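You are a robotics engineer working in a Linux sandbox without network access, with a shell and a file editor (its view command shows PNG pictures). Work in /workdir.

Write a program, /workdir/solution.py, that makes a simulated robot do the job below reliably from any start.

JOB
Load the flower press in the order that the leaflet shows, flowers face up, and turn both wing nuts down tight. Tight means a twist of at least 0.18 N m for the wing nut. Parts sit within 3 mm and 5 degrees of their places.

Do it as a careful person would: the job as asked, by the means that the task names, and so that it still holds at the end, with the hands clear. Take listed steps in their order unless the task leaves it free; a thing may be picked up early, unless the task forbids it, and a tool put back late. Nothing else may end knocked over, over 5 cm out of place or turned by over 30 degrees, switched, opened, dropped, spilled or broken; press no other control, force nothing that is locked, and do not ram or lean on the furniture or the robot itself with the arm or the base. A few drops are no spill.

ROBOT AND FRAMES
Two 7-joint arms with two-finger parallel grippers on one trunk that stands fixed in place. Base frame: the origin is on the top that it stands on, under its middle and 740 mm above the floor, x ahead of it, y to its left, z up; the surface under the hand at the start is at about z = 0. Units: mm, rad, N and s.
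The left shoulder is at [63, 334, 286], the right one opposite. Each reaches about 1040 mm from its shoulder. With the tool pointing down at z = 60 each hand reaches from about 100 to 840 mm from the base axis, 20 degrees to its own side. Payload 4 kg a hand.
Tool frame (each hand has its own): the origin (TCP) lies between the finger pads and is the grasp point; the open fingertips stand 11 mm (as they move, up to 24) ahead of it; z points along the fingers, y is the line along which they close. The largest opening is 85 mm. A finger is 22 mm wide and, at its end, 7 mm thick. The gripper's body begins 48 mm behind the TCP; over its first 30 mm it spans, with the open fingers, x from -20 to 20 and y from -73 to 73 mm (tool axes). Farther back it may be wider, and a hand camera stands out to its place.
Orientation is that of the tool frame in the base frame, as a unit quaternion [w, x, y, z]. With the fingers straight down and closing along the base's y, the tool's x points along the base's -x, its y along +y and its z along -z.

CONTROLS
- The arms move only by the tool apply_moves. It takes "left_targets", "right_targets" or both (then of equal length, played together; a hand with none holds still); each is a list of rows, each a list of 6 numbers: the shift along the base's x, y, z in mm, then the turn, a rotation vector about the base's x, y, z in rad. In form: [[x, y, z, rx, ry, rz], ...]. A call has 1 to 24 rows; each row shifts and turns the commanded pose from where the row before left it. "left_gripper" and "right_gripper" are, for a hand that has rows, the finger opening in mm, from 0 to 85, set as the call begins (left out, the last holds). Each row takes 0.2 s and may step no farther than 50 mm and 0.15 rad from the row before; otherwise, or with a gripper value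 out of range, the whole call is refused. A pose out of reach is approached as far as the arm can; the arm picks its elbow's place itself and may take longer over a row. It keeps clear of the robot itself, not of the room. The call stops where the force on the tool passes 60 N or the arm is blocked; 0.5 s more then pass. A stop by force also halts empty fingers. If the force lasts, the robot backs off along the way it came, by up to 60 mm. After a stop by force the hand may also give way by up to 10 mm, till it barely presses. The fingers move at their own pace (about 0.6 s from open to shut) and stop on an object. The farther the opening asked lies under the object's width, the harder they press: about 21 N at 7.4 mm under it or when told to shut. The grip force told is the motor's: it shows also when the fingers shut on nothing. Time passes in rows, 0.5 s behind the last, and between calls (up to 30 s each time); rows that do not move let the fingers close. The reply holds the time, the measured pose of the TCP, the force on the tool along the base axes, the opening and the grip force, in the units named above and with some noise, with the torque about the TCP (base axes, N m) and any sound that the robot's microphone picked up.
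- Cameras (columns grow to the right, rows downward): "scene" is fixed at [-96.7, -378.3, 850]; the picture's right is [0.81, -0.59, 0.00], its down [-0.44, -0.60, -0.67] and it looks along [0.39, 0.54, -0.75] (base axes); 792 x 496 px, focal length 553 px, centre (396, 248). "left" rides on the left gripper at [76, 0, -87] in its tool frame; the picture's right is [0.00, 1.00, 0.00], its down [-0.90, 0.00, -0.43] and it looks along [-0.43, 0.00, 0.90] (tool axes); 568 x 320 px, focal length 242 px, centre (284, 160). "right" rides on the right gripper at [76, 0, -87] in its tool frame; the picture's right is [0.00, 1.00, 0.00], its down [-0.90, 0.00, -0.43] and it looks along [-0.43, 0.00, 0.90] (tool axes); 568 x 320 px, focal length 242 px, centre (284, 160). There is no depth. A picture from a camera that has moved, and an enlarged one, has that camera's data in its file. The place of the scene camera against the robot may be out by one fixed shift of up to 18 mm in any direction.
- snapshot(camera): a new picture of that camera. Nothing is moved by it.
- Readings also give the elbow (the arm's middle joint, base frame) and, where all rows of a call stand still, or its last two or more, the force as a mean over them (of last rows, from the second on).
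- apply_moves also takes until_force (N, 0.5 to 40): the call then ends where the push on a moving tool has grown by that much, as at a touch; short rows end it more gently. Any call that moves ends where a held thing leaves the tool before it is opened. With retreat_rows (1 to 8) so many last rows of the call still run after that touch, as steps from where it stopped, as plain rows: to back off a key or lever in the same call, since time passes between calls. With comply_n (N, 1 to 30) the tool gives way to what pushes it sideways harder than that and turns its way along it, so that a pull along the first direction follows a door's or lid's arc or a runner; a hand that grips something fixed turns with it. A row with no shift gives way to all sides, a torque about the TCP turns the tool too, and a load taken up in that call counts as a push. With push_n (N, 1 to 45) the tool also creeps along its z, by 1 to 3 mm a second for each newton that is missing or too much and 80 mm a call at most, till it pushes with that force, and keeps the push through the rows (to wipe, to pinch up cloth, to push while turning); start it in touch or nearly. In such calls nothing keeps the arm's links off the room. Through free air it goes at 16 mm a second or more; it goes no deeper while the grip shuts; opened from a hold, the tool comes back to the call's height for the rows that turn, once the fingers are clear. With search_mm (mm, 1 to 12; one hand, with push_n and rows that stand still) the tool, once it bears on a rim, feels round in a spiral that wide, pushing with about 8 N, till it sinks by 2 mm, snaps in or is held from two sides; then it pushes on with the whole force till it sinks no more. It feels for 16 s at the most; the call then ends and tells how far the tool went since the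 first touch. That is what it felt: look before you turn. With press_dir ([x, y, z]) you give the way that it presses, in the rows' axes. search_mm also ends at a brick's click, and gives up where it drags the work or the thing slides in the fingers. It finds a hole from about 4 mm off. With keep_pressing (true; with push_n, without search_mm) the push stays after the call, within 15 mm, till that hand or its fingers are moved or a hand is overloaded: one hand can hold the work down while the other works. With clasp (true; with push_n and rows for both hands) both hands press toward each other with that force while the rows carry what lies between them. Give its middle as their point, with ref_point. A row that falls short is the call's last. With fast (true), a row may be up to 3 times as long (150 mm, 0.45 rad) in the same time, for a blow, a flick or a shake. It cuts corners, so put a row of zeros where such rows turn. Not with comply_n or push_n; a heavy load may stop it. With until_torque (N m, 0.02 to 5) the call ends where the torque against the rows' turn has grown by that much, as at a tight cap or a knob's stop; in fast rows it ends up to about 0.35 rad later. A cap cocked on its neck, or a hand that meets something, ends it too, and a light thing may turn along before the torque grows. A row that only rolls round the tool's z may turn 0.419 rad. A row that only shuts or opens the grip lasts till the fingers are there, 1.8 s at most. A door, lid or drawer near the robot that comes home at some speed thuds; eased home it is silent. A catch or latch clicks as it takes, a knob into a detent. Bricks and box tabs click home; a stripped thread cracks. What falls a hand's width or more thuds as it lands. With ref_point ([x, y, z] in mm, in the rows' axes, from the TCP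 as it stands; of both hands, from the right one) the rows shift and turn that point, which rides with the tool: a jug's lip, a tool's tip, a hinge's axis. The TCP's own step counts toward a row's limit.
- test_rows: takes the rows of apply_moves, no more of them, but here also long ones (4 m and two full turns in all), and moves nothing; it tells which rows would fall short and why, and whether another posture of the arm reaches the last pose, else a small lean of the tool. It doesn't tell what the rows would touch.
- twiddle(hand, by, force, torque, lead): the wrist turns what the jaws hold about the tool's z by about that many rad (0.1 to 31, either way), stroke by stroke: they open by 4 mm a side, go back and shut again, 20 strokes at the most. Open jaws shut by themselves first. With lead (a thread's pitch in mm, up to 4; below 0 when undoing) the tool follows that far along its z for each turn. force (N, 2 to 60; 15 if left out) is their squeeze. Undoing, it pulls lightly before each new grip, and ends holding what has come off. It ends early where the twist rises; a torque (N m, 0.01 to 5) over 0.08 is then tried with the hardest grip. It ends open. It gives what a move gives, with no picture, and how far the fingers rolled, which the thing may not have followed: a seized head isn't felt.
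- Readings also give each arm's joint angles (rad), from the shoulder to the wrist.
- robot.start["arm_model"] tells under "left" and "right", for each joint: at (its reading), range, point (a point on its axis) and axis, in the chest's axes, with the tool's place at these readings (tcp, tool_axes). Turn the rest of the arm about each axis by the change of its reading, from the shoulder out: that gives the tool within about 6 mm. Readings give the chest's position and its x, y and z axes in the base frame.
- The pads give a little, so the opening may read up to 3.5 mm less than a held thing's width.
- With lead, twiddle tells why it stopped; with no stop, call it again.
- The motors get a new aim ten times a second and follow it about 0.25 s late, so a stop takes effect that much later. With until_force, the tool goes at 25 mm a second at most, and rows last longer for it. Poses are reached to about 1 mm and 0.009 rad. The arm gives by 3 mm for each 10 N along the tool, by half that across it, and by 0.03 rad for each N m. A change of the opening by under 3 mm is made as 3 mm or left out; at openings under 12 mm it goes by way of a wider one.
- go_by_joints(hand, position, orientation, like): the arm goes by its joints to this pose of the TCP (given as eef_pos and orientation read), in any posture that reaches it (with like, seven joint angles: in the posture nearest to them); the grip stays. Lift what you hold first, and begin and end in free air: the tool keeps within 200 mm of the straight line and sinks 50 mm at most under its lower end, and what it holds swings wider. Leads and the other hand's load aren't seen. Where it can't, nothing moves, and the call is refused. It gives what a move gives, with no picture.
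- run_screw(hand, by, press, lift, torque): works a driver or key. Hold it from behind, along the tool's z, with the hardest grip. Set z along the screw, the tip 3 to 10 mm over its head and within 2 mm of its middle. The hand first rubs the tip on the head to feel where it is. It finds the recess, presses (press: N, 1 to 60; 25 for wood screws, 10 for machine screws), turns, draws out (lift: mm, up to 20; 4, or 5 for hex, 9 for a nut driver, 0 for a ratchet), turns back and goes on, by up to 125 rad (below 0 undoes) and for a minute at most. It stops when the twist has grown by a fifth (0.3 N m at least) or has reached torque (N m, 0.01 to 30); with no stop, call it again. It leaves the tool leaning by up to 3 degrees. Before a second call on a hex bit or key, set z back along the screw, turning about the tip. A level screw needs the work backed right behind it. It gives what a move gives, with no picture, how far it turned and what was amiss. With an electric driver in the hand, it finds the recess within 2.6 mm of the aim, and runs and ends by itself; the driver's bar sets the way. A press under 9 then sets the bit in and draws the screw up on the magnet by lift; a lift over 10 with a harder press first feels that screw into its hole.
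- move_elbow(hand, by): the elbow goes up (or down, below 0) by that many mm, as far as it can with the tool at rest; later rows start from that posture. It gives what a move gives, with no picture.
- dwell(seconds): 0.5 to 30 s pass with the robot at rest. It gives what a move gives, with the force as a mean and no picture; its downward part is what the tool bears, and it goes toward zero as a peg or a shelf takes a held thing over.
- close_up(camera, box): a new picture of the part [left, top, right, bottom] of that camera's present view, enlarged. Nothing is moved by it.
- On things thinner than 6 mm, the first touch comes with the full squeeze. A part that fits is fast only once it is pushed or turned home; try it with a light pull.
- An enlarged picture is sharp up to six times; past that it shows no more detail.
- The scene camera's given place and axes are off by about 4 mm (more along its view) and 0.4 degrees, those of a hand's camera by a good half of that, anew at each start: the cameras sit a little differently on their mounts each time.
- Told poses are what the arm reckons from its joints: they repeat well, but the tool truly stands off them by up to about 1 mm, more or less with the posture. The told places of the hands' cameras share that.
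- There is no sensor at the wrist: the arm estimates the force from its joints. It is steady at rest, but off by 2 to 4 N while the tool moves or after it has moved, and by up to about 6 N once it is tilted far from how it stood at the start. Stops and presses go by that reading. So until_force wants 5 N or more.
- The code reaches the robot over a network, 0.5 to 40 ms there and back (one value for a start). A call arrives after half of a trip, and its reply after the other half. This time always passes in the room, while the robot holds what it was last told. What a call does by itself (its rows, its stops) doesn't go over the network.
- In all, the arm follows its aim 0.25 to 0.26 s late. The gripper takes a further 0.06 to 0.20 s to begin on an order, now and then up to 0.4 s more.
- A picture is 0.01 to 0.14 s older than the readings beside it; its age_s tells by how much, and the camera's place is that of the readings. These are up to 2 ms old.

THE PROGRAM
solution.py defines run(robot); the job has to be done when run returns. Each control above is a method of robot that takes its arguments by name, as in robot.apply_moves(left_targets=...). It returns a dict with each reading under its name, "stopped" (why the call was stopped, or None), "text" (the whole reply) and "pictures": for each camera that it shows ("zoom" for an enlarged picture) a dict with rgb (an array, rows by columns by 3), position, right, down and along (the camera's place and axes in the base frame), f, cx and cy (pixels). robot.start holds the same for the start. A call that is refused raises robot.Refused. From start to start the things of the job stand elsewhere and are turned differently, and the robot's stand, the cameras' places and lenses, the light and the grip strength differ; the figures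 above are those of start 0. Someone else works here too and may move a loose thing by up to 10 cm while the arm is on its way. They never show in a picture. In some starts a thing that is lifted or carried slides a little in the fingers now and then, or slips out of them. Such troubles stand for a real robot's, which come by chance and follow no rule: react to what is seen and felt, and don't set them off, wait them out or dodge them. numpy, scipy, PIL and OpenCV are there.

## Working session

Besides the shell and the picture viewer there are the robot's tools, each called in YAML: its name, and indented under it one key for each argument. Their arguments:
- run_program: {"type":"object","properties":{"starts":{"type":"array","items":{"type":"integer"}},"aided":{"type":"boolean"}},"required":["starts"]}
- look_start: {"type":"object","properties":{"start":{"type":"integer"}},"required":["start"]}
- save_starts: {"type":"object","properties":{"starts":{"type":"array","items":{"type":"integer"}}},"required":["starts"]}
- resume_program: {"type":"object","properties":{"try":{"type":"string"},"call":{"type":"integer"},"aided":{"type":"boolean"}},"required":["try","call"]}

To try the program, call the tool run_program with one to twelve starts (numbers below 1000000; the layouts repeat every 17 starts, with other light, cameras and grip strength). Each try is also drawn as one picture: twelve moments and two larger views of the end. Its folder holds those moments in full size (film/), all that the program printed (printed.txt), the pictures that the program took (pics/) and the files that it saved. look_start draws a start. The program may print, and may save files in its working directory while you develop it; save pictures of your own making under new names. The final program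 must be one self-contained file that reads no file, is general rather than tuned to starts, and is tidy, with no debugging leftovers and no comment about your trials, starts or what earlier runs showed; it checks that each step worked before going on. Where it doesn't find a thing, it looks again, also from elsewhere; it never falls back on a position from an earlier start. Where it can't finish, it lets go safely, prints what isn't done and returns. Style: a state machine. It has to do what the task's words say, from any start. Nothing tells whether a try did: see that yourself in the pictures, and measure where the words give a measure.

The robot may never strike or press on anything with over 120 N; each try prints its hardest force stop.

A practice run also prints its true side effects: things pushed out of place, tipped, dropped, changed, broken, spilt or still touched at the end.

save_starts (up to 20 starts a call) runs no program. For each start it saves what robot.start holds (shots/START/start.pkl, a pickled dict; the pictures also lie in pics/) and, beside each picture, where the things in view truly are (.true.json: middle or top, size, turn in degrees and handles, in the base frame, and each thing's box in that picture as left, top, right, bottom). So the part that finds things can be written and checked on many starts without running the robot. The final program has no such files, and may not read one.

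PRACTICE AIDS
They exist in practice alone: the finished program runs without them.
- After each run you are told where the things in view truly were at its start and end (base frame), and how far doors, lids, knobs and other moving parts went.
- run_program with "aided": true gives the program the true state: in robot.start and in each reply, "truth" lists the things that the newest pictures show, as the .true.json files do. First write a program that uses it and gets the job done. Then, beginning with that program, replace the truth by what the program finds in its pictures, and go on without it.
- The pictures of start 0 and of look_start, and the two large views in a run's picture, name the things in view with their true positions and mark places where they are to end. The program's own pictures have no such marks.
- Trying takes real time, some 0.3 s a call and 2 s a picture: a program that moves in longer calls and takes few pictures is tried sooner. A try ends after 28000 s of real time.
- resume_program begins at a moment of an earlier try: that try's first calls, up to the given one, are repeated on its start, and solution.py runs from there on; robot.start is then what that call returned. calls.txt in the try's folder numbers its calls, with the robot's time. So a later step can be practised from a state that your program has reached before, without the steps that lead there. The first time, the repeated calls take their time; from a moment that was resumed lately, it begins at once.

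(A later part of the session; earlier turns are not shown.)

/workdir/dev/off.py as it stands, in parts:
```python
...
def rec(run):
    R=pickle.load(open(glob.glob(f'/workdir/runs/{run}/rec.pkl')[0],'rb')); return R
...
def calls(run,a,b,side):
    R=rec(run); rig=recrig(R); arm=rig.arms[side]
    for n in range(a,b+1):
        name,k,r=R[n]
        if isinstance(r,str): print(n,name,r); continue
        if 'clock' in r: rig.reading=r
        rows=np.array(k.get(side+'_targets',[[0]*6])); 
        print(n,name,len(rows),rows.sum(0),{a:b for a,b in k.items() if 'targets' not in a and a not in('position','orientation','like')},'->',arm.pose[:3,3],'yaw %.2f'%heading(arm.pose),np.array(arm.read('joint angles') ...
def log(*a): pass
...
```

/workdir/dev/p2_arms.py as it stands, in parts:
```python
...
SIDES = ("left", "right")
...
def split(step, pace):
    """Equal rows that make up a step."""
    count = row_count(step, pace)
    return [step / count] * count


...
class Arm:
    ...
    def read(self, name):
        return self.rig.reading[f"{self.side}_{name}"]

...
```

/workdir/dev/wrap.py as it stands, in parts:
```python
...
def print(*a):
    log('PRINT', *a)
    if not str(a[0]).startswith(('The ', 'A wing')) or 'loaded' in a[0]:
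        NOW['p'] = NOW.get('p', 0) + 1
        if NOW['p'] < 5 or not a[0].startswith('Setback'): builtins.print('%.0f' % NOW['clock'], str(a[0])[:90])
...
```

```bash
cd /workdir && cat dev/p2_arms.py
```

```text
# ---------------------------------------------------------------------------------------------
# The arms
# ---------------------------------------------------------------------------------------------

SIDES = ("left", "right")
FULL_OPENING = 85.0
FINGER_HALF_WIDTH = 11.0
ROW_SHIFT, ROW_TURN, ROW_ROLL = 42.0, 0.14, 0.2
ROWS_PER_CALL, ROWS_PER_LEG = 24, 7
FREE_HEIGHT = 350.0
STILL = [0.0] * 6
TOUCH_FORCE = 6.0
SAG, GIVE_WAY = 0.3, 0.06
ROUGHLY = 45.0

# The hand camera's nominal place on the tool; its axes are the picture's right, down and along.
CAMERA_MOUNT = np.array([[0.0, -0.9021, -0.4314, 76.0],
                         [1.0, 0.0, 0.0, 0.0],
                         [0.0, -0.4314, 0.9021, -87.0],
                         [0.0, 0.0, 0.0, 1.0]])

# The table's mat lies a little turned against the robot. Walls stand along its right and far edges.
MAT_AXES, MAT_SIZE = turn(0, 0, 0.2), np.array([780.0, 1055.0])
MAT_CORNER = (-40.0, -505.0)

# Where a hand waits, out of the other's way, with its camera over its half of the table.
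WAITING = {"left": tool_pose(270, 570, 440, 1.75, 0.0), "right": tool_pose(330, -260, 450, -1.4, 0.2)}


def fingertip(opening):
    """How far the fingertips stand ahead of the TCP; they swing on links of 57 mm."""
    return np.sqrt(57.15 ** 2 - (opening / 2 - 5.2) ** 2) - 32.3


def leans_far(pose):
    return pose[2, 2] > -0.6


def righted(pose):
    """A tool that leans far must be righted before it swings round, or else its wrist flips over."""
    return tool_pose(*apply(pose, (0, 0, -150)), heading(pose)) if leans_far(pose) else pose


def row_count(step, pace):
    return max(1, int(np.ceil(max(np.linalg.norm(step[:3]) / pace, np.linalg.norm(step[3:]) / ROW_TURN))))


def split(step, pace):
    """Equal rows that make up a step."""
    count = row_count(step, pace)
    return [step / count] * count


def capsule(start, end, radius, count):
    """Balls (x, y, z, radius) along a line."""
    return np.c_[np.linspace(start, end, count), np.full(count, float(radius))]


def gap(balls, others):
    if not len(balls) or not len(others):
        return np.inf
    distance = np.linalg.norm(balls[:, None, :3] - others[None, :, :3], axis=2)
    return (distance - balls[:, None, 3] - others[None, :, 3]).min()


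def hand_balls(opening):
    """The fingers, the gripper, the hand camera and the wrist's housing, in the tool frame."""
    balls = [(0, 0, -68, 36), (0, 0, -105, 42), (0, 0, -145, 42), (84, 0, -102, 26),
             (56, 24, -165, 27), (56, -24, -165, 27)]
    for side in (-1, 1):
        balls += [(0, side * (opening / 2 + 8), 0, 13), (0, side * (opening / 2.4 + 18), -28, 19),
                  (0, side * (opening / 5 + 34), -58, 22)]
    return np.array(balls, float)


MAST = np.vstack([capsule((-8, 0, 5), (-8, 0, 40), 52, 2), capsule((-90, 0, 105), (55, 0, 105), 31, 6),
                  capsule((0, 0, 115), (-190, 0, 900), 22, 22)])


class Arm:
    """One arm: what it can reach, and the moves that it makes."""

    def __init__(self, rig, side):
        self.rig, self.side = rig, side
        model = rig.robot.start["arm_model"][side]
        points = np.array(model["point"]) + rig.reading["chest position"]
        self.sign = -np.sign(model["axis"][0][2])
        self.shoulder = np.r_[points[0, :2], points[1, 2]]
        self.upper = np.linalg.norm(points[3] - points[1])
        self.fore = np.linalg.norm(points[5] - points[3])
        self.wrist_to_tool = np.linalg.norm(np.subtract(model["tcp"], model["point"][5]))
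        self.column = capsule(self.shoulder * [1, 1, 0.1], self.shoulder, 48, 13)
        self.mount = CAMERA_MOUNT
        self.calibrated = False
        self.load = np.zeros((0, 4))

    @property
    def other(self):
        return self.rig.arms[SIDES[self.side == "left"]]

    def read(self, name):
        return self.rig.reading[f"{self.side}_{name}"]

    @property
    def pose(self):
        pose = shift(*self.read("eef_pos"))
        pose[:3, :3] = Rotation.from_quat(np.roll(self.read("orientation"), -1)).as_matrix()
        return pose

    @property
    def opening(self):
        return self.read("opening")

    # What is in reach

    def wrist(self, pose):
        return pose[:3, 3] - pose[:3, 2] * self.wrist_to_tool

    def posture(self, pose):
        """The joint angles and the elbow's place for a pose, with the elbow up."""
        way = self.wrist(pose) - self.shoulder
        bearing, out = np.arctan2(way[1], way[0]), np.hypot(way[0], way[1])
        bend = np.arccos(np.clip((way @ way - self.upper ** 2 - self.fore ** 2) / (2 * self.upper * self.fore), -1, 1))
        lift = np.arctan2(out, way[2]) - np.arctan2(self.fore * np.sin(bend), self.upper + self.fore * np.cos(bend))
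        rest = (turn(0, -lift - bend, 0) @ turn(0, 0, -bearing) @ pose)[:3, :3] * [-1, -1, 1]
        joints = np.array([-self.sign * bearing, lift, 0.0, bend, self.sign * np.arctan2(rest[1, 2], rest[0, 2]),
                           tilt(rest), self.sign * np.arctan2(rest[2, 1], -rest[2, 0])])
        elbow = self.shoulder + self.upper * np.r_[np.sin(lift) * np.array([np.cos(bearing), np.sin(bearing)]),
                                                   np.cos(lift)]
        return joints, elbow

    def limbs(self, pose, elbow):
        wrist = self.wrist(pose)
        return np.vstack([capsule(self.shoulder, elbow, 48, 8), capsule(elbow, wrist, 46, 6),
                          capsule(wrist, apply(pose, (0, 0, -150)), 42, 4)])

    @staticmethod
    def hand(pose, opening, load):
        balls = np.vstack([hand_balls(opening), load])
        return np.c_[apply(pose, balls[:, :3]), balls[:, 3]]

    def body(self, with_hand=True):
        """Balls that cover the arm as it stands now."""
        limbs = np.vstack([self.column, self.limbs(self.pose, np.array(self.read("elbow")))])
        return np.vstack([limbs, self.hand(self.pose, self.opening, self.load)]) if with_hand else limbs[:-4]

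    def waiting_body(self):
        pose = WAITING[self.side]
        balls = np.vstack([self.limbs(pose, self.posture(pose)[1]), self.hand(pose, FULL_OPENING, self.load)])
        return np.vstack([self.column, balls + (0, 0, 0, 15)])

    def strain(self, pose, opening=60.0, load=None):
        """Near 0 for an easy pose; it passes 1 where joints run out or the arm comes too close to something."""
        joints, elbow = self.posture(pose)
        limbs = self.limbs(pose, elbow)
        load = self.load if load is None else load
        hand = self.hand(pose, opening, load)
        other = self.other.waiting_body()
        fixed = np.vstack([MAST, self.rig.furniture, other])
        moving = np.vstack([limbs[2:], hand])
        room = min(gap(moving, fixed), gap(hand, np.vstack([self.column, limbs[:6]])),
                   np.min(self.rig.margins(moving[:, :3])[:, 1:3] - moving[:, 3:]))
        # The robot keeps itself clear of its own body, but not what it carries.
        load_room = gap(hand[len(hand) - len(load):], np.vstack([fixed, self.column]))
        height = (hand[:6, 2] - hand[:6, 3]).min()
        shares = [(abs(joints[0]) - 1.9) / 0.7, (joints[3] - 2.25) / 0.23, (0.9 - joints[3]) / 0.5,
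                  (abs(joints[4]) - 0.8) / 0.9, (0.45 - joints[5]) / 0.33, (joints[5] - 1.8) / 0.19,
                  (abs(joints[6]) - 2.4) / 0.52, (30 - room) / 32, (45 - gap(moving, other)) / 25,
                  (28 - load_room) / 8, (55 - height) / 30]
        return float(np.sum(np.maximum(shares, 0) ** 2))

    # Moves

    def command(self, rows, opening=None, **options):
        """Play rows, in as many calls as they need. Returns why they stopped, or None."""
        if opening is not None:
            options[f"{self.side}_gripper"] = float(opening)
        for index in range(0, len(rows), ROWS_PER_CALL):
            chunk = [[float(value) for value in row] for row in rows[index:index + ROWS_PER_CALL]]
            reply = self.rig.call("apply_moves", **{f"{self.side}_targets": chunk}, **options)
            if reply["stopped"]:
                return reply["stopped"]
        return None

    def check(self, stopped):
        """An empty hand's stop for a lost load only means that its fingers had touched something."""
        if stopped and (len(self.load) or "left the tool" not in stopped):
            raise Trouble(f"the {self.side} hand {stopped.split(';')[0]}")

    def line(self, goal, pace=ROW_SHIFT, opening=None, **options):
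        return self.command(split(difference(goal, self.pose), pace), opening, **options)

    def error(self, goal):
        """How far the tool is off a pose, with a turn counted as the shift it makes 100 mm away."""
        step = difference(goal, self.pose)
        return np.hypot(np.linalg.norm(step[:3]), 100 * np.linalg.norm(step[3:]))

    def reach(self, goal, pace=ROW_SHIFT, opening=None, within=6.0):
        """A straight move through free air that has to arrive, corrected until it is close enough."""
        for _ in range(4):
            self.check(self.line(goal, pace, opening))
            if self.error(goal) < within:
                return
        if self.error(goal) > max(within, 2.5):
            raise Trouble(f"the {self.side} hand falls short by {self.error(goal):.0f} mm")

    def feel_down_to(self, goal, pace=5.0):
        """Go slowly toward a pose until something is touched. Returns the height still missing."""
        self.line(goal, pace, until_force=TOUCH_FORCE)
        return self.pose[2, 3] - goal[2, 3]

    def set_fingers(self, opening):
        self.command([STILL], opening)
        return self.opening

    def roll(self, angle, push=None):
        """Turn the tool about the vertical. Under a push it also gives way to the side force that it feels."""
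        count = int(np.ceil(abs(angle) / ROW_ROLL))
        rows = [[0, 0, 0, 0, 0, angle / count] for _ in range(count)]
        if push:
            give = GIVE_WAY * np.array(self.read("wrist_force")[:2])
            self.check(self.command([[*give, 0, 0, 0, 0]] + rows, push_n=push, keep_pressing=True))
        else:
            self.check(self.command(rows))

    def ease_off(self):
        """Take back a push, so that the tool does not plunge when its fingers open."""
        self.command([[0, 0, np.clip(SAG * self.read("wrist_force")[2], 0.1, 10), 0, 0, 0], STILL])

    def rise_to(self, height):
        pose = self.pose
        if pose[2, 3] < height - 3:
            self.line(raised(pose, height - pose[2, 3]), pace=25.0)

    def raise_elbow(self):
        """Turning the tool swings the elbow aside, where it could meet the leaflet or a wall."""
        for _ in range(2):
            if np.linalg.norm(self.posture(self.pose)[1] - self.read("elbow")) > 55:
                self.rig.call("move_elbow", hand=self.side, by=200.0)

    def arc(self, start, goal, bulge, hump):
        """Poses, a row apart, that swing the wrist round the shoulder and keep the last joint off its stop."""
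        def spread(pose):
            way = self.wrist(pose) - self.shoulder
            bearing, yaw = np.arctan2(way[1], way[0]), heading(pose)
            lean = difference(inverse(tool_pose(0, 0, 0, yaw)) @ pose, np.eye(4))[3:]
            return np.r_[bearing, np.hypot(way[0], way[1]), pose[2, 3], wrap(yaw - bearing), lean]

        def gather(share):
            bearing, out, height, roll, *lean = source + share * (target - source)
            swell = np.sin(np.pi * share)
            pose = tool_pose(0, 0, 0, bearing + roll) @ turn(*lean)
            pose[:2, 3] = (self.shoulder[:2] + (out + bulge * swell) * np.array([np.cos(bearing), np.sin(bearing)])
                           + pose[:2, 2] * self.wrist_to_tool)
            pose[2, 3] = height + hump * swell ** 0.7
            return pose

        source, target = spread(start), spread(goal)
        if abs(source[3]) > 2.2:
            stop = -self.sign * np.sign(self.read("joint angles")[6]) * np.pi
            source[3] = wrap(source[3] - stop) + stop
        count = 1
        while True:
            poses = [gather(share) for share in np.linspace(0, 1, count + 1)]
            excess = max(row_count(difference(b, a), ROW_SHIFT) for a, b in zip(poses, poses[1:]))
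            if excess <= 1:
                return poses[1:]
            count += max(1, count // 5)

    def follow(self, poses, opening):
        """Pass through poses in short calls, with the elbow kept up. Returns how many the tool has kept to."""
        count = ROWS_PER_LEG // (2 if any(map(leans_far, [self.pose] + poses)) else 1)
        for index in range(0, len(poses), count):
            self.raise_elbow()
            leg = [self.pose] + poses[index:index + count]
            rows = [row for a, b in zip(leg, leg[1:]) for row in split(difference(b, a), 1.15 * ROW_SHIFT)]
            self.check(self.command(rows, opening))
            if self.error(leg[-1]) > 60:
                return index
        self.raise_elbow()
        return len(poses)

    def go_by_joints(self, goal):
        quaternion = np.roll(Rotation.from_matrix(goal[:3, :3]).as_quat(), 1)
        try:
            self.rig.call("go_by_joints", hand=self.side, position=goal[:3, 3].tolist(),
                          orientation=quaternion.tolist(), like=self.posture(goal)[0].tolist())
        except self.rig.robot.Refused as refusal:
            raise Trouble(f"the {self.side} hand has no way there: {refusal}") from None

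    def route(self, goal):
        """The easiest of a few arcs to a pose above the things on the table, as (cost, poses)."""
        start, ways = self.pose, []
        ends = max(self.strain(start, self.opening), self.strain(goal, self.opening))
        for bulge, hump in ((0, 0), (0, 70), (70, 0), (-70, 0), (70, 70), (-70, 70), (0, 170), (120, 170), (0, 280)):
            poses = self.arc(start, goal, bulge, hump)
            worst = max(self.strain(pose, self.opening) for pose in poses)
            ways.append((worst + (abs(bulge) + hump) / 500, poses))
            if worst < ends + 0.2:
                break
        return min(ways, key=first)

    def swing(self, goal, opening, within):
        """Go by an arc. Where the arm gets stuck, it comes back the same way and goes by its joints."""
        start, poses = self.pose, self.route(goal)[1]
        passed = self.follow(poses, opening)
        if passed < len(poses):
            self.follow(poses[:max(passed - 2, 0)][::-1] + [start], opening)
            self.rise_to(FREE_HEIGHT)
            self.go_by_joints(raised(goal, max(0, FREE_HEIGHT - goal[2, 3])))
        if self.error(goal) > within:
            self.reach(goal, opening=opening, within=within)

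    def travel(self, goal, opening=None, within=6.0):
        for pose in filter(leans_far, (self.pose, goal)):
            self.swing(righted(pose), opening, ROUGHLY)
        self.swing(goal, opening, within)

    def withdraw(self):
        goal = WAITING[self.side]
        if self.error(goal) > ROUGHLY:
            self.rise_to(130)
            self.travel(goal, None if len(self.load) else FULL_OPENING, ROUGHLY)


class Rig:
    """The robot, its newest readings, and what stands in the arms' way."""

    def __init__(self, robot):
        self.robot = robot
        self.reading = robot.start
        self.furniture = np.zeros((0, 4))
        self.mat_corner = np.array(MAT_CORNER)
        self.mat_tones = {}
        self.arms = {side: Arm(self, side) for side in SIDES}

    def margins(self, points):
        """How far points lie inside the mat's near, right, far and left edges."""
        inside = apply(inverse(MAT_AXES), points)[..., :2] - self.mat_corner
        return np.concatenate([inside, MAT_SIZE - inside], axis=-1)

    def on_mat(self, points):
        return self.margins(points).min(axis=-1) > 15

    def call(self, control, **arguments):
        reply = getattr(self.robot, control)(**arguments)
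        if "clock" in reply:
            self.reading = reply
        return reply
```

```bash
cd /workdir && python3 - <<'E'
exec(open('dev/off.py').read())
calls('027_start144',232,257,'right')
print()
calls('027_start141',207,226,'left')
print()
calls('027_start141',128,135,'right')
E
grep -n "def settle_nut" -A22 dev/p*.py; grep -n "def viewpoints" -A22 dev/p*.py
```

```text
232 snapshot 1 [0 0 0 0 0 0] {'camera': 'left'} -> [ 414.3 -352.   283.7] yaw -3.14 [-2.26 -0.81 -1.27  1.76 -0.77  1.66 -2.11] st 2.1 ['taken']
233 apply_moves 1 [0 0 0 0 0 0] {'left_gripper': 85.0} -> [ 330.1 -259.6  450.6] yaw -1.40 [-1.95  0.03 -2.38  1.44  0.22  1.77 -1.79] st 0.0 ["left joints allow a turn about the tool's z of: [4.014, -4.363]"]
234 apply_moves 1 [0 0 0 0 0 0] {'left_gripper': 85.0} -> [ 330.1 -259.7  450.6] yaw -1.40 [-1.95  0.03 -2.38  1.44  0.22  1.77 -1.79] st 0.0 ["left joints allow a turn about the tool's z of: [3.316, -2.967]"]
235 apply_moves 1 [0 0 0 0 0 0] {'left_gripper': 85.0} -> [ 330.1 -259.7  450.6] yaw -1.40 [-1.95  0.03 -2.38  1.44  0.22  1.77 -1.79] st 0.0 ["left joints allow a turn about the tool's z of: [3.665, -2.443]"]
236 apply_moves 1 [0 0 0 0 0 0] {'left_gripper': 85.0} -> [ 330.1 -259.8  450.6] yaw -1.40 [-1.95  0.04 -2.38  1.44  0.22  1.77 -1.79] st 0.0 ["left joints allow a turn about the tool's z of: [3.84, -2.094]"]
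237 apply_moves 7 [ 71.36 -25.42 -73.53   0.    -0.     0.9 ] {'right_gripper': 68.0} -> [ 401.8 -284.5  377.3] yaw -0.50 [-1.92  0.03 -2.14  1.67  0.16  1.33 -0.74] st 0.0 ["right joints allow a turn about the tool's z of: [2.269, -4.887]"]
238 apply_moves 7 [ 17.9   -7.91 -73.75  -0.01   0.     0.89] {'right_gripper': 68.0} -> [ 419.  -292.9  302.4] yaw 0.39 [-2.03 -0.07 -1.96  1.86 -0.17  1.07  0.53] st 0.0 ["right joints allow a turn about the tool's z of: [4.712, -2.443]"]
239 apply_moves 7 [-37.95 -27.26 -72.38   0.     0.     0.9 ] {'right_gripper': 68.0} -> [ 381.5 -319.7  230.1] yaw 1.30 [-2.51 -0.19 -2.15  2.02 -0.41  1.07  1.87] st 0.2 ["right joints allow a turn about the tool's z of: [5.76, -1.222]"]
240 move_elbow 1 [0 0 0 0 0 0] {'hand': 'right', 'by': 200.0} -> [ 381.6 -319.3  230.9] yaw 1.29 [-2.93 -0.12 -2.64  2.03 -0.31  1.03  1.74] st 0.2 ['right hand out of reach, approached as far as the arm can: row 1']
241 apply_moves 5 [-46.92 -48.3  -53.4   -0.     0.     0.64] {'right_gripper': 68.0} -> [ 333.7 -367.6  176.7] yaw 1.94 [-2.89 -0.27 -2.37  2.12 -0.38  1.02  2.69] st 3.5 ["right joints allow a turn about the tool's z of: [6.283, -0.349]"]
242 move_elbow 1 [0 0 0 0 0 0] {'hand': 'right', 'by': 200.0} -> [ 334.2 -367.5  177.1] yaw 1.94 [-2.89 -0.27 -2.37  2.12 -0.38  1.02  2.69] st 3.5 ['right hand out of reach, approached as far as the arm can: row 1']
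243 move_elbow 1 [0 0 0 0 0 0] {'hand': 'right', 'by': 200.0} -> [ 334.1 -367.5  177.1] yaw 1.94 [-2.89 -0.27 -2.37  2.12 -0.38  1.02  2.69] st 3.5 ['right hand out of reach, approached as far as the arm can: row 1']
244 snapshot 1 [0 0 0 0 0 0] {'camera': 'right'} -> [ 334.1 -367.5  177.1] yaw 1.94 [-2.89 -0.27 -2.37  2.12 -0.38  1.02  2.69] st 3.5 ['taken']
245 move_elbow 1 [0 0 0 0 0 0] {'hand': 'right', 'by': 200.0} -> [ 334.1 -367.5  177.1] yaw 1.94 [-2.89 -0.27 -2.37  2.12 -0.38  1.02  2.69] st 3.5 ['right hand out of reach, approached as far as the arm can: row 1']
246 move_elbow 1 [0 0 0 0 0 0] {'hand': 'right', 'by': 200.0} -> [ 334.1 -367.5  177.1] yaw 1.94 [-2.89 -0.27 -2.37  2.12 -0.38  1.02  2.69] st 3.5 ['right hand out of reach, approached as far as the arm can: row 1']
247 apply_moves 2 [-38.69 -17.29 -49.6   -0.     0.     0.01] {} -> [ 295.4 -384.9  127.8] yaw 1.94 [-2.96 -0.35 -2.31  2.28 -0.48  0.86  2.94] st 4.4 ["right joints allow a turn about the tool's z of: [6.283, -0.175]"]
248 move_elbow 1 [0 0 0 0 0 0] {'hand': 'right', 'by': 200.0} -> [ 295.5 -384.9  127.9] yaw 1.94 [-2.95 -0.35 -2.31  2.28 -0.48  0.86  2.94] st 4.3 ['right hand out of reach, approached as far as the arm can: row 1']
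249 move_elbow 1 [0 0 0 0 0 0] {'hand': 'right', 'by': 200.0} -> [ 295.5 -384.9  127.9] yaw 1.94 [-2.95 -0.35 -2.31  2.28 -0.47  0.86  2.94] st 4.3 ['right hand out of reach, approached as far as the arm can: row 1']
250 snapshot 1 [0 0 0 0 0 0] {'camera': 'right'} -> [ 295.5 -384.9  127.9] yaw 1.94 [-2.95 -0.35 -2.31  2.28 -0.47  0.86  2.94] st 4.3 ['taken']
251 move_elbow 1 [0 0 0 0 0 0] {'hand': 'right', 'by': 200.0} -> [ 295.5 -384.9  127.9] yaw 1.94 [-2.95 -0.35 -2.31  2.28 -0.48  0.86  2.94] st 4.3 ['right hand out of reach, approached as far as the arm can: row 1']
252 move_elbow 1 [0 0 0 0 0 0] {'hand': 'right', 'by': 200.0} -> [ 295.5 -384.9  127.9] yaw 1.94 [-2.95 -0.35 -2.31  2.28 -0.48  0.86  2.94] st 4.3 ['right hand out of reach, approached as far as the arm can: row 1']
253 apply_moves 3 [83.67 33.02 -0.4   0.01 -0.    0.  ] {} -> [ 379.3 -353.2  127.8] yaw 1.95 [-2.88 -0.47 -2.39  2.08 -0.56  0.95  2.8 ] st 2.9 ["right joints allow a turn about the tool's z of: [6.283, -0.349]"]
254 move_elbow 1 [0 0 0 0 0 0] {'hand': 'right', 'by': 200.0} -> [ 379.3 -353.1  128. ] yaw 1.95 [-2.96 -0.44 -2.5   2.08 -0.51  0.92  2.74] st 2.8 ['right hand out of reach, approached as far as the arm can: row 1']
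255 move_elbow 1 [0 0 0 0 0 0] {'hand': 'right', 'by': 200.0} -> [ 379.3 -353.1  127.8] yaw 1.95 [-2.96 -0.44 -2.5   2.08 -0.51  0.92  2.74] st 2.8 ['right hand out of reach, approached as far as the arm can: row 1']
256 snapshot 1 [0 0 0 0 0 0] {'camera': 'right'} -> [ 379.3 -353.1  127.8] yaw 1.95 [-2.96 -0.44 -2.5   2.08 -0.51  0.92  2.74] st 2.8 ['taken']
257 move_elbow 1 [0 0 0 0 0 0] {'hand': 'right', 'by': 200.0} -> [ 379.3 -353.1  127.9] yaw 1.95 [-2.96 -0.44 -2.5   2.08 -0.51  0.92  2.74] st 2.8 ['right hand out of reach, approached as far as the arm can: row 1']

207 snapshot 1 [0 0 0 0 0 0] {'camera': 'left'} -> [427.5 335.6 327.4] yaw 3.14 [ 2.12 -0.74  1.31  1.66  0.71  1.67  2.34] st 1.9 ['taken']
208 move_elbow 1 [0 0 0 0 0 0] {'hand': 'left', 'by': 200.0} -> [373.7 453.7 104.6] yaw 1.55 [ 2.43 -0.41  2.8   2.17  0.24  0.6  -1.34] st 0.0 ['left hand out of reach, approached as far as the arm can: row 1']
209 apply_moves 7 [  70.07 -236.94    5.85   -0.01   -0.      0.14] {} -> [444.2 217.2 110.5] yaw 1.68 [ 2.86 -0.58  2.43  1.98  0.53  0.77 -2.42] st 0.0 ["left joints allow a turn about the tool's z of: [6.283, -0.873]"]
210 move_elbow 1 [0 0 0 0 0 0] {'hand': 'left', 'by': 200.0} -> [444.  217.3 110. ] yaw 1.68 [ 2.93 -0.55  2.53  1.98  0.45  0.74 -2.34] st 0.0 ['left hand out of reach, approached as far as the arm can: row 1']
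211 move_elbow 1 [0 0 0 0 0 0] {'hand': 'left', 'by': 200.0} -> [444.3 217.6 110. ] yaw 1.68 [ 3.04 -0.52  2.7   1.97  0.32  0.72 -2.21] st 0.0 ['left hand out of reach, approached as far as the arm can: row 1']
212 apply_moves 2 [-12.03 -79.34   2.03  -0.     0.     0.04] {} -> [431.7 137.9 112.1] yaw 1.72 [ 3.06 -0.61  2.42  1.92  0.53  0.81 -2.65] st 0.0 ["left joints allow a turn about the tool's z of: [6.283, -0.349]"]
213 move_elbow 1 [0 0 0 0 0 0] {'hand': 'left', 'by': 200.0} -> [431.6 138.3 112.1] yaw 1.72 [ 3.06 -0.61  2.42  1.92  0.53  0.81 -2.64] st 0.0 ['left hand out of reach, approached as far as the arm can: row 1']
214 move_elbow 1 [0 0 0 0 0 0] {'hand': 'left', 'by': 200.0} -> [431.6 138.3 112.1] yaw 1.72 [ 3.06 -0.61  2.42  1.92  0.53  0.81 -2.64] st 0.0 ['left hand out of reach, approached as far as the arm can: row 1']
215 snapshot 1 [0 0 0 0 0 0] {'camera': 'left'} -> [431.6 138.3 112.1] yaw 1.72 [ 3.06 -0.61  2.42  1.92  0.53  0.81 -2.64] st 0.0 ['taken']
216 move_elbow 1 [0 0 0 0 0 0] {'hand': 'left', 'by': 200.0} -> [431.6 138.3 112.1] yaw 1.72 [ 3.06 -0.61  2.42  1.92  0.53  0.81 -2.64] st 0.0 ['left hand out of reach, approached as far as the arm can: row 1']
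217 move_elbow 1 [0 0 0 0 0 0] {'hand': 'left', 'by': 200.0} -> [431.6 138.3 112.1] yaw 1.72 [ 3.06 -0.61  2.42  1.92  0.53  0.81 -2.64] st 0.0 ['left hand out of reach, approached as far as the arm can: row 1']
218 apply_moves 6 [-216.84  -33.08   -0.07    0.01   -0.      0.  ] {} -> [335.2 105.1 112.6] yaw 1.72 [ 3.06 -0.59  2.16  2.12  0.69  0.78 -3.06] st 0.0 ['left hand out of reach, approached as far as the arm can: row 3 (row 3: joint 1, 7 at its end (1 is at the shoulder); short by 16.0 mm and 0.0 rad)', "left joints allow a turn about the tool's z of: [6.283, 0.0]"]
219 move_elbow 1 [0 0 0 0 0 0] {'hand': 'left', 'by': 200.0} -> [335.2 105.1 112.6] yaw 1.72 [ 3.06 -0.59  2.16  2.12  0.69  0.78 -3.06] st 0.0 ['left hand out of reach, approached as far as the arm can: row 1']
220 move_elbow 1 [0 0 0 0 0 0] {'hand': 'left', 'by': 200.0} -> [335.3 105.1 112.6] yaw 1.72 [ 3.06 -0.59  2.16  2.12  0.69  0.78 -3.06] st 0.0 ['left hand out of reach, approached as far as the arm can: row 1']
221 apply_moves 3 [96.3 33.2 -0.5 -0.   0.  -0. ] {} -> [430.6 137.7 112.2] yaw 1.72 [ 2.93 -0.7   2.18  1.92  0.73  0.9  -2.84] st 0.0 ["left joints allow a turn about the tool's z of: [6.283, -0.349]"]
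222 move_elbow 1 [0 0 0 0 0 0] {'hand': 'left', 'by': 200.0} -> [430.8 137.8 112.2] yaw 1.72 [ 3.01 -0.64  2.33  1.92  0.6   0.84 -2.72] st 0.0 ['left hand out of reach, approached as far as the arm can: row 1']
223 move_elbow 1 [0 0 0 0 0 0] {'hand': 'left', 'by': 200.0} -> [430.8 137.8 112.2] yaw 1.72 [ 3.06 -0.61  2.42  1.92  0.53  0.81 -2.65] st 0.0 ['left hand out of reach, approached as far as the arm can: row 1']
224 apply_moves 10 [  0.    0.  237.8   0.    0.    0. ] {} -> [431.6 137.3 350.4] yaw 1.72 [ 2.86 -0.36  2.14  1.45  0.29  1.48 -2.44] st 0.0 ["left joints allow a turn about the tool's z of: [6.109, -0.698]"]
225 go_by_joints it found no way there; nothing moved
226 apply_moves 1 [0. 0. 0. 0. 0. 0.] {'left_gripper': 0.0} -> [431.5 137.3 350.5] yaw 1.72 [ 2.86 -0.35  2.14  1.46  0.29  1.48 -2.44] st 0.0 ["left joints allow a turn about the tool's z of: [6.109, -0.698]"]

128 snapshot 1 [0 0 0 0 0 0] {'camera': 'right'} -> [451.9 -85.4 286.7] yaw -3.14 [ 0.24  0.43 -0.48  1.43  0.2   1.33  2.41] st 0.1 ['taken']
129 apply_moves 2 [54.94 -2.19  0.39 -0.   -0.   -0.01] {} -> [287.5 442.1 128.4] yaw 1.52 [ 1.18  1.05 -0.13  0.84 -0.04  0.78  0.33] st 0.0 ["right joints allow a turn about the tool's z of: [3.84, -3.142]"]
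130 snapshot 1 [0 0 0 0 0 0] {'camera': 'right'} -> [287.5 442.1 128.4] yaw 1.52 [ 1.18  1.05 -0.13  0.84 -0.04  0.78  0.33] st 0.0 ['taken']
131 apply_moves 3 [-90.86   5.48   2.09  -0.    -0.     0.02] {'right_gripper': 68.0} -> [209.5 447.2 131.3] yaw 1.54 [ 1.31  1.   -0.1   0.94 -0.02  0.72  0.22] st 0.1 ['right hand out of reach, approached as far as the arm can: row 3 (row 3: the arm would meet the other arm; short by 14.0 mm and 0.0 rad)', "right joints allow a turn about the tool's z of: [3.665, -3.316]"]
132 apply_moves 1 [-12.86   0.38  -0.81   0.     0.     0.  ] {'right_gripper': 68.0} -> [209.  447.  130.3] yaw 1.54 [ 1.31  1.   -0.09  0.95 -0.02  0.71  0.21] st 0.1 ['right hand out of reach, approached as far as the arm can: row 1 (row 1: the arm would meet the other arm; short by 12.0 mm and 0.0 rad)', "right joints allow a turn about the tool's z of: [0.175, -3.316]"]
133 apply_moves 1 [-12.36   0.58   0.19   0.     0.     0.  ] {'right_gripper': 68.0} -> [209.1 447.  130.2] yaw 1.54 [ 1.31  1.   -0.09  0.95 -0.02  0.71  0.21] st 0.1 ['right hand out of reach, approached as far as the arm can: row 1 (row 1: the arm would meet the other arm; short by 12.0 mm and 0.0 rad)', "right joints allow a turn about the tool's z of: [0.175, -3.316]"]
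134 apply_moves 1 [-12.46   0.58   0.29   0.     0.     0.  ] {'right_gripper': 68.0} -> [209.1 447.  130.1] yaw 1.54 [ 1.31  1.   -0.09  0.95 -0.02  0.71  0.21] st 0.1 ['right hand out of reach, approached as far as the arm can: row 1 (row 1: the arm would meet the other arm; short by 13.0 mm and 0.0 rad)', "right joints allow a turn about the tool's z of: [0.175, -3.316]"]
135 apply_moves 1 [-12.46   0.58   0.39   0.     0.     0.  ] {'right_gripper': 68.0} -> [209.1 447.  130.2] yaw 1.54 [ 1.31  1.   -0.09  0.95 -0.02  0.71  0.21] st 0.1 ['right hand out of reach, approached as far as the arm can: row 1 (row 1: the arm would meet the other arm; short by 13.0 mm and 0.0 rad)', "right joints allow a turn about the tool's z of: [0.175, -3.316]"]
dev/p5c_shape.py:141:def settle_nut(views, fit):
dev/p5c_shape.py-142-    """A nut that is measured about upright on the table stands exactly so."""
dev/p5c_shape.py-143-    if tilt(fit.pose) > 0.35 or abs(fit.pose[2, 3]) > 6:
dev/p5c_shape.py-144-        return fit
dev/p5c_shape.py-145-    guesses = [flat_pose(*fit.pose[:2, 3] + step, 0, heading(fit.pose)) for step in grid(*[(-2, 0, 2)] * 2)]
dev/p5c_shape.py-146-    return fit_shape(views, NUT_SHAPE, guesses, (1, 1, 0, 0, 0, 0.06))
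dev/p5c_shape.py-147-
dev/p5c_shape.py-148-
dev/p5c_shape.py-149-def settle_layer(views, kind, fit):
dev/p5c_shape.py-150-    """A layer that is measured about level with the table or with a rest lies exactly so."""
dev/p5c_shape.py-151-    for level in (0.0, REST_HEIGHT):
dev/p5c_shape.py-152-        if tilt(fit.pose) < LEVEL and -3.0 < fit.pose[2, 3] - level < 3.3:
dev/p5c_shape.py-153-            flat = fit_edges(views, outline_of(kind), flat_pose(*fit.pose[:2, 3], level, heading(fit.pose)),
dev/p5c_shape.py-154-                             ON_TABLE, 3.0)
dev/p5c_shape.py-155-            return Fit(flat_pose(*flat.pose[:2, 3], level, heading(flat.pose)), fit.support, fit.doubt)
dev/p5c_shape.py-156-    return fit
dev/p6_grips.py:144:def viewpoints(arm, pose, ahead, aside):
dev/p6_grips.py-145-    """Two easy poses a good way apart, if possible one to each side of this one; the nearer comes first."""
dev/p6_grips.py-146-    axes, pairs = turn(0, 0, heading(pose)), []
dev/p6_grips.py-147-    both_sides = (-aside, aside), (aside - 10, aside + 45), (10 - aside, -45 - aside)
dev/p6_grips.py-148-    for sides, up, back in itertools.product(both_sides, (0, 50), (0, 30, 60, 90)):
dev/p6_grips.py-149-        poses = [shift(*apply(axes, (ahead - back, side, up))) @ pose for side in sides]
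dev/p6_grips.py-150-        cost = 0.8 * bool(sum(sides)) + up / 100 + back / 120
dev/p6_grips.py-151-        pairs.append((cost + sum(arm.strain(each, arm.opening) for each in poses), poses))
dev/p6_grips.py-152-    return sorted(min(pairs, key=first)[1], key=arm.error)
dev/p6_grips.py-153-
dev/p6_grips.py-154-
dev/p6_grips.py-155-def hover_pose(arm, point):
dev/p6_grips.py-156-    """An easy pose of the tool at a point, not far from its present yaw."""
dev/p6_grips.py-157-    poses = [tool_pose(*point, yaw, lean) for yaw in np.arange(12) * np.pi / 6 for lean in (0.0, 0.3)]
dev/p6_grips.py-158-    return min(poses, key=lambda pose: arm.strain(pose) + 0.1 * np.linalg.norm(difference(pose, arm.pose)[3:]))
```

```bash
cd /workdir && cat > w/br.py <<'E'
exec(open('dev/off.py').read())
import sys,re
for run in sorted(sum([glob.glob('runs/'+a+'_start*') for a in sys.argv[1:]],[])):
    run=os.path.basename(run)
    try: R=rec(run)
    except Exception: continue
    states=[(int(l.split()[0]),l.split()[3]) for l in open(f'runs/{run}/log.txt') if len(l.split())>3 and l.split()[2]=='STATE']
    out=[]
    for side in SIDES:
        cur=False; ev=[]; mx=0
        for n,(name,k,r) in enumerate(R):
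            if isinstance(r,str) or 'clock' not in r: continue
            j=r[side+'_joint angles']
            m=j[1]<-0.12 and abs(j[2])>1.57
            nm=j[1]>0.12 and abs(j[2])<1.57
            mx=max(mx,abs(j[0]))
            if (m and not cur) or (nm and cur):
                cur=m; st=[s for i,s in states if i<n][-1:]; ev.append(('M' if m else 'n')+str(n)+st[0][:5] if st else '')
        out.append(f'{side[0]} mx{mx:.1f} '+' '.join(ev[:8]))
    print(run,' | '.join(out))
E
python3 w/br.py 027 023 022
```

```text
022_start17 l mx2.9 M709put_b n987put_b | r mx1.7 
022_start19 l mx0.8  | r mx1.5 
022_start20 l mx1.5  | r mx1.6 
022_start21 l mx1.5  | r mx1.7 
022_start22 l mx1.3  | r mx1.7 
022_start24 l mx1.6  | r mx1.4 
022_start26 l mx1.3  | r mx1.3 
022_start28 l mx1.3  | r mx1.5 
022_start29 l mx0.6  | r mx1.6 
022_start31 l mx1.3  | r mx1.6 
022_start32 l mx1.1  | r mx2.1 
022_start33 l mx3.1 M3surve n401exami | r mx1.9 
023_start13 l mx1.3  | r mx1.7 
023_start17 l mx1.0  | r mx1.8 
023_start33 l mx3.1 M3surve n747exami | r mx1.5 
023_start34 l mx0.9  | r mx1.7 
023_start49 l mx1.1  | r mx2.1 
023_start51 l mx1.0  | r mx1.8 
027_start139 l mx1.6  | r mx1.4 
027_start140 l mx1.4  | r mx1.7 
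027_start141 l mx3.1 M3surve n283bring | r mx1.6 
027_start142 l mx1.3  | r mx1.4 
027_start143 l mx1.5  | r mx1.4 
027_start144 l mx1.0  | r mx3.1 M40calib n327exami
027_start145 l mx1.4  | r mx1.3 
027_start146 l mx1.3  | r mx1.6 
027_start147 l mx1.2  | r mx1.6 
027_start148 l mx0.9  | r mx1.6 
027_start149 l mx1.3  | r mx1.8 
027_start150 l mx3.1 M3surve n226exami | r mx1.6 
```

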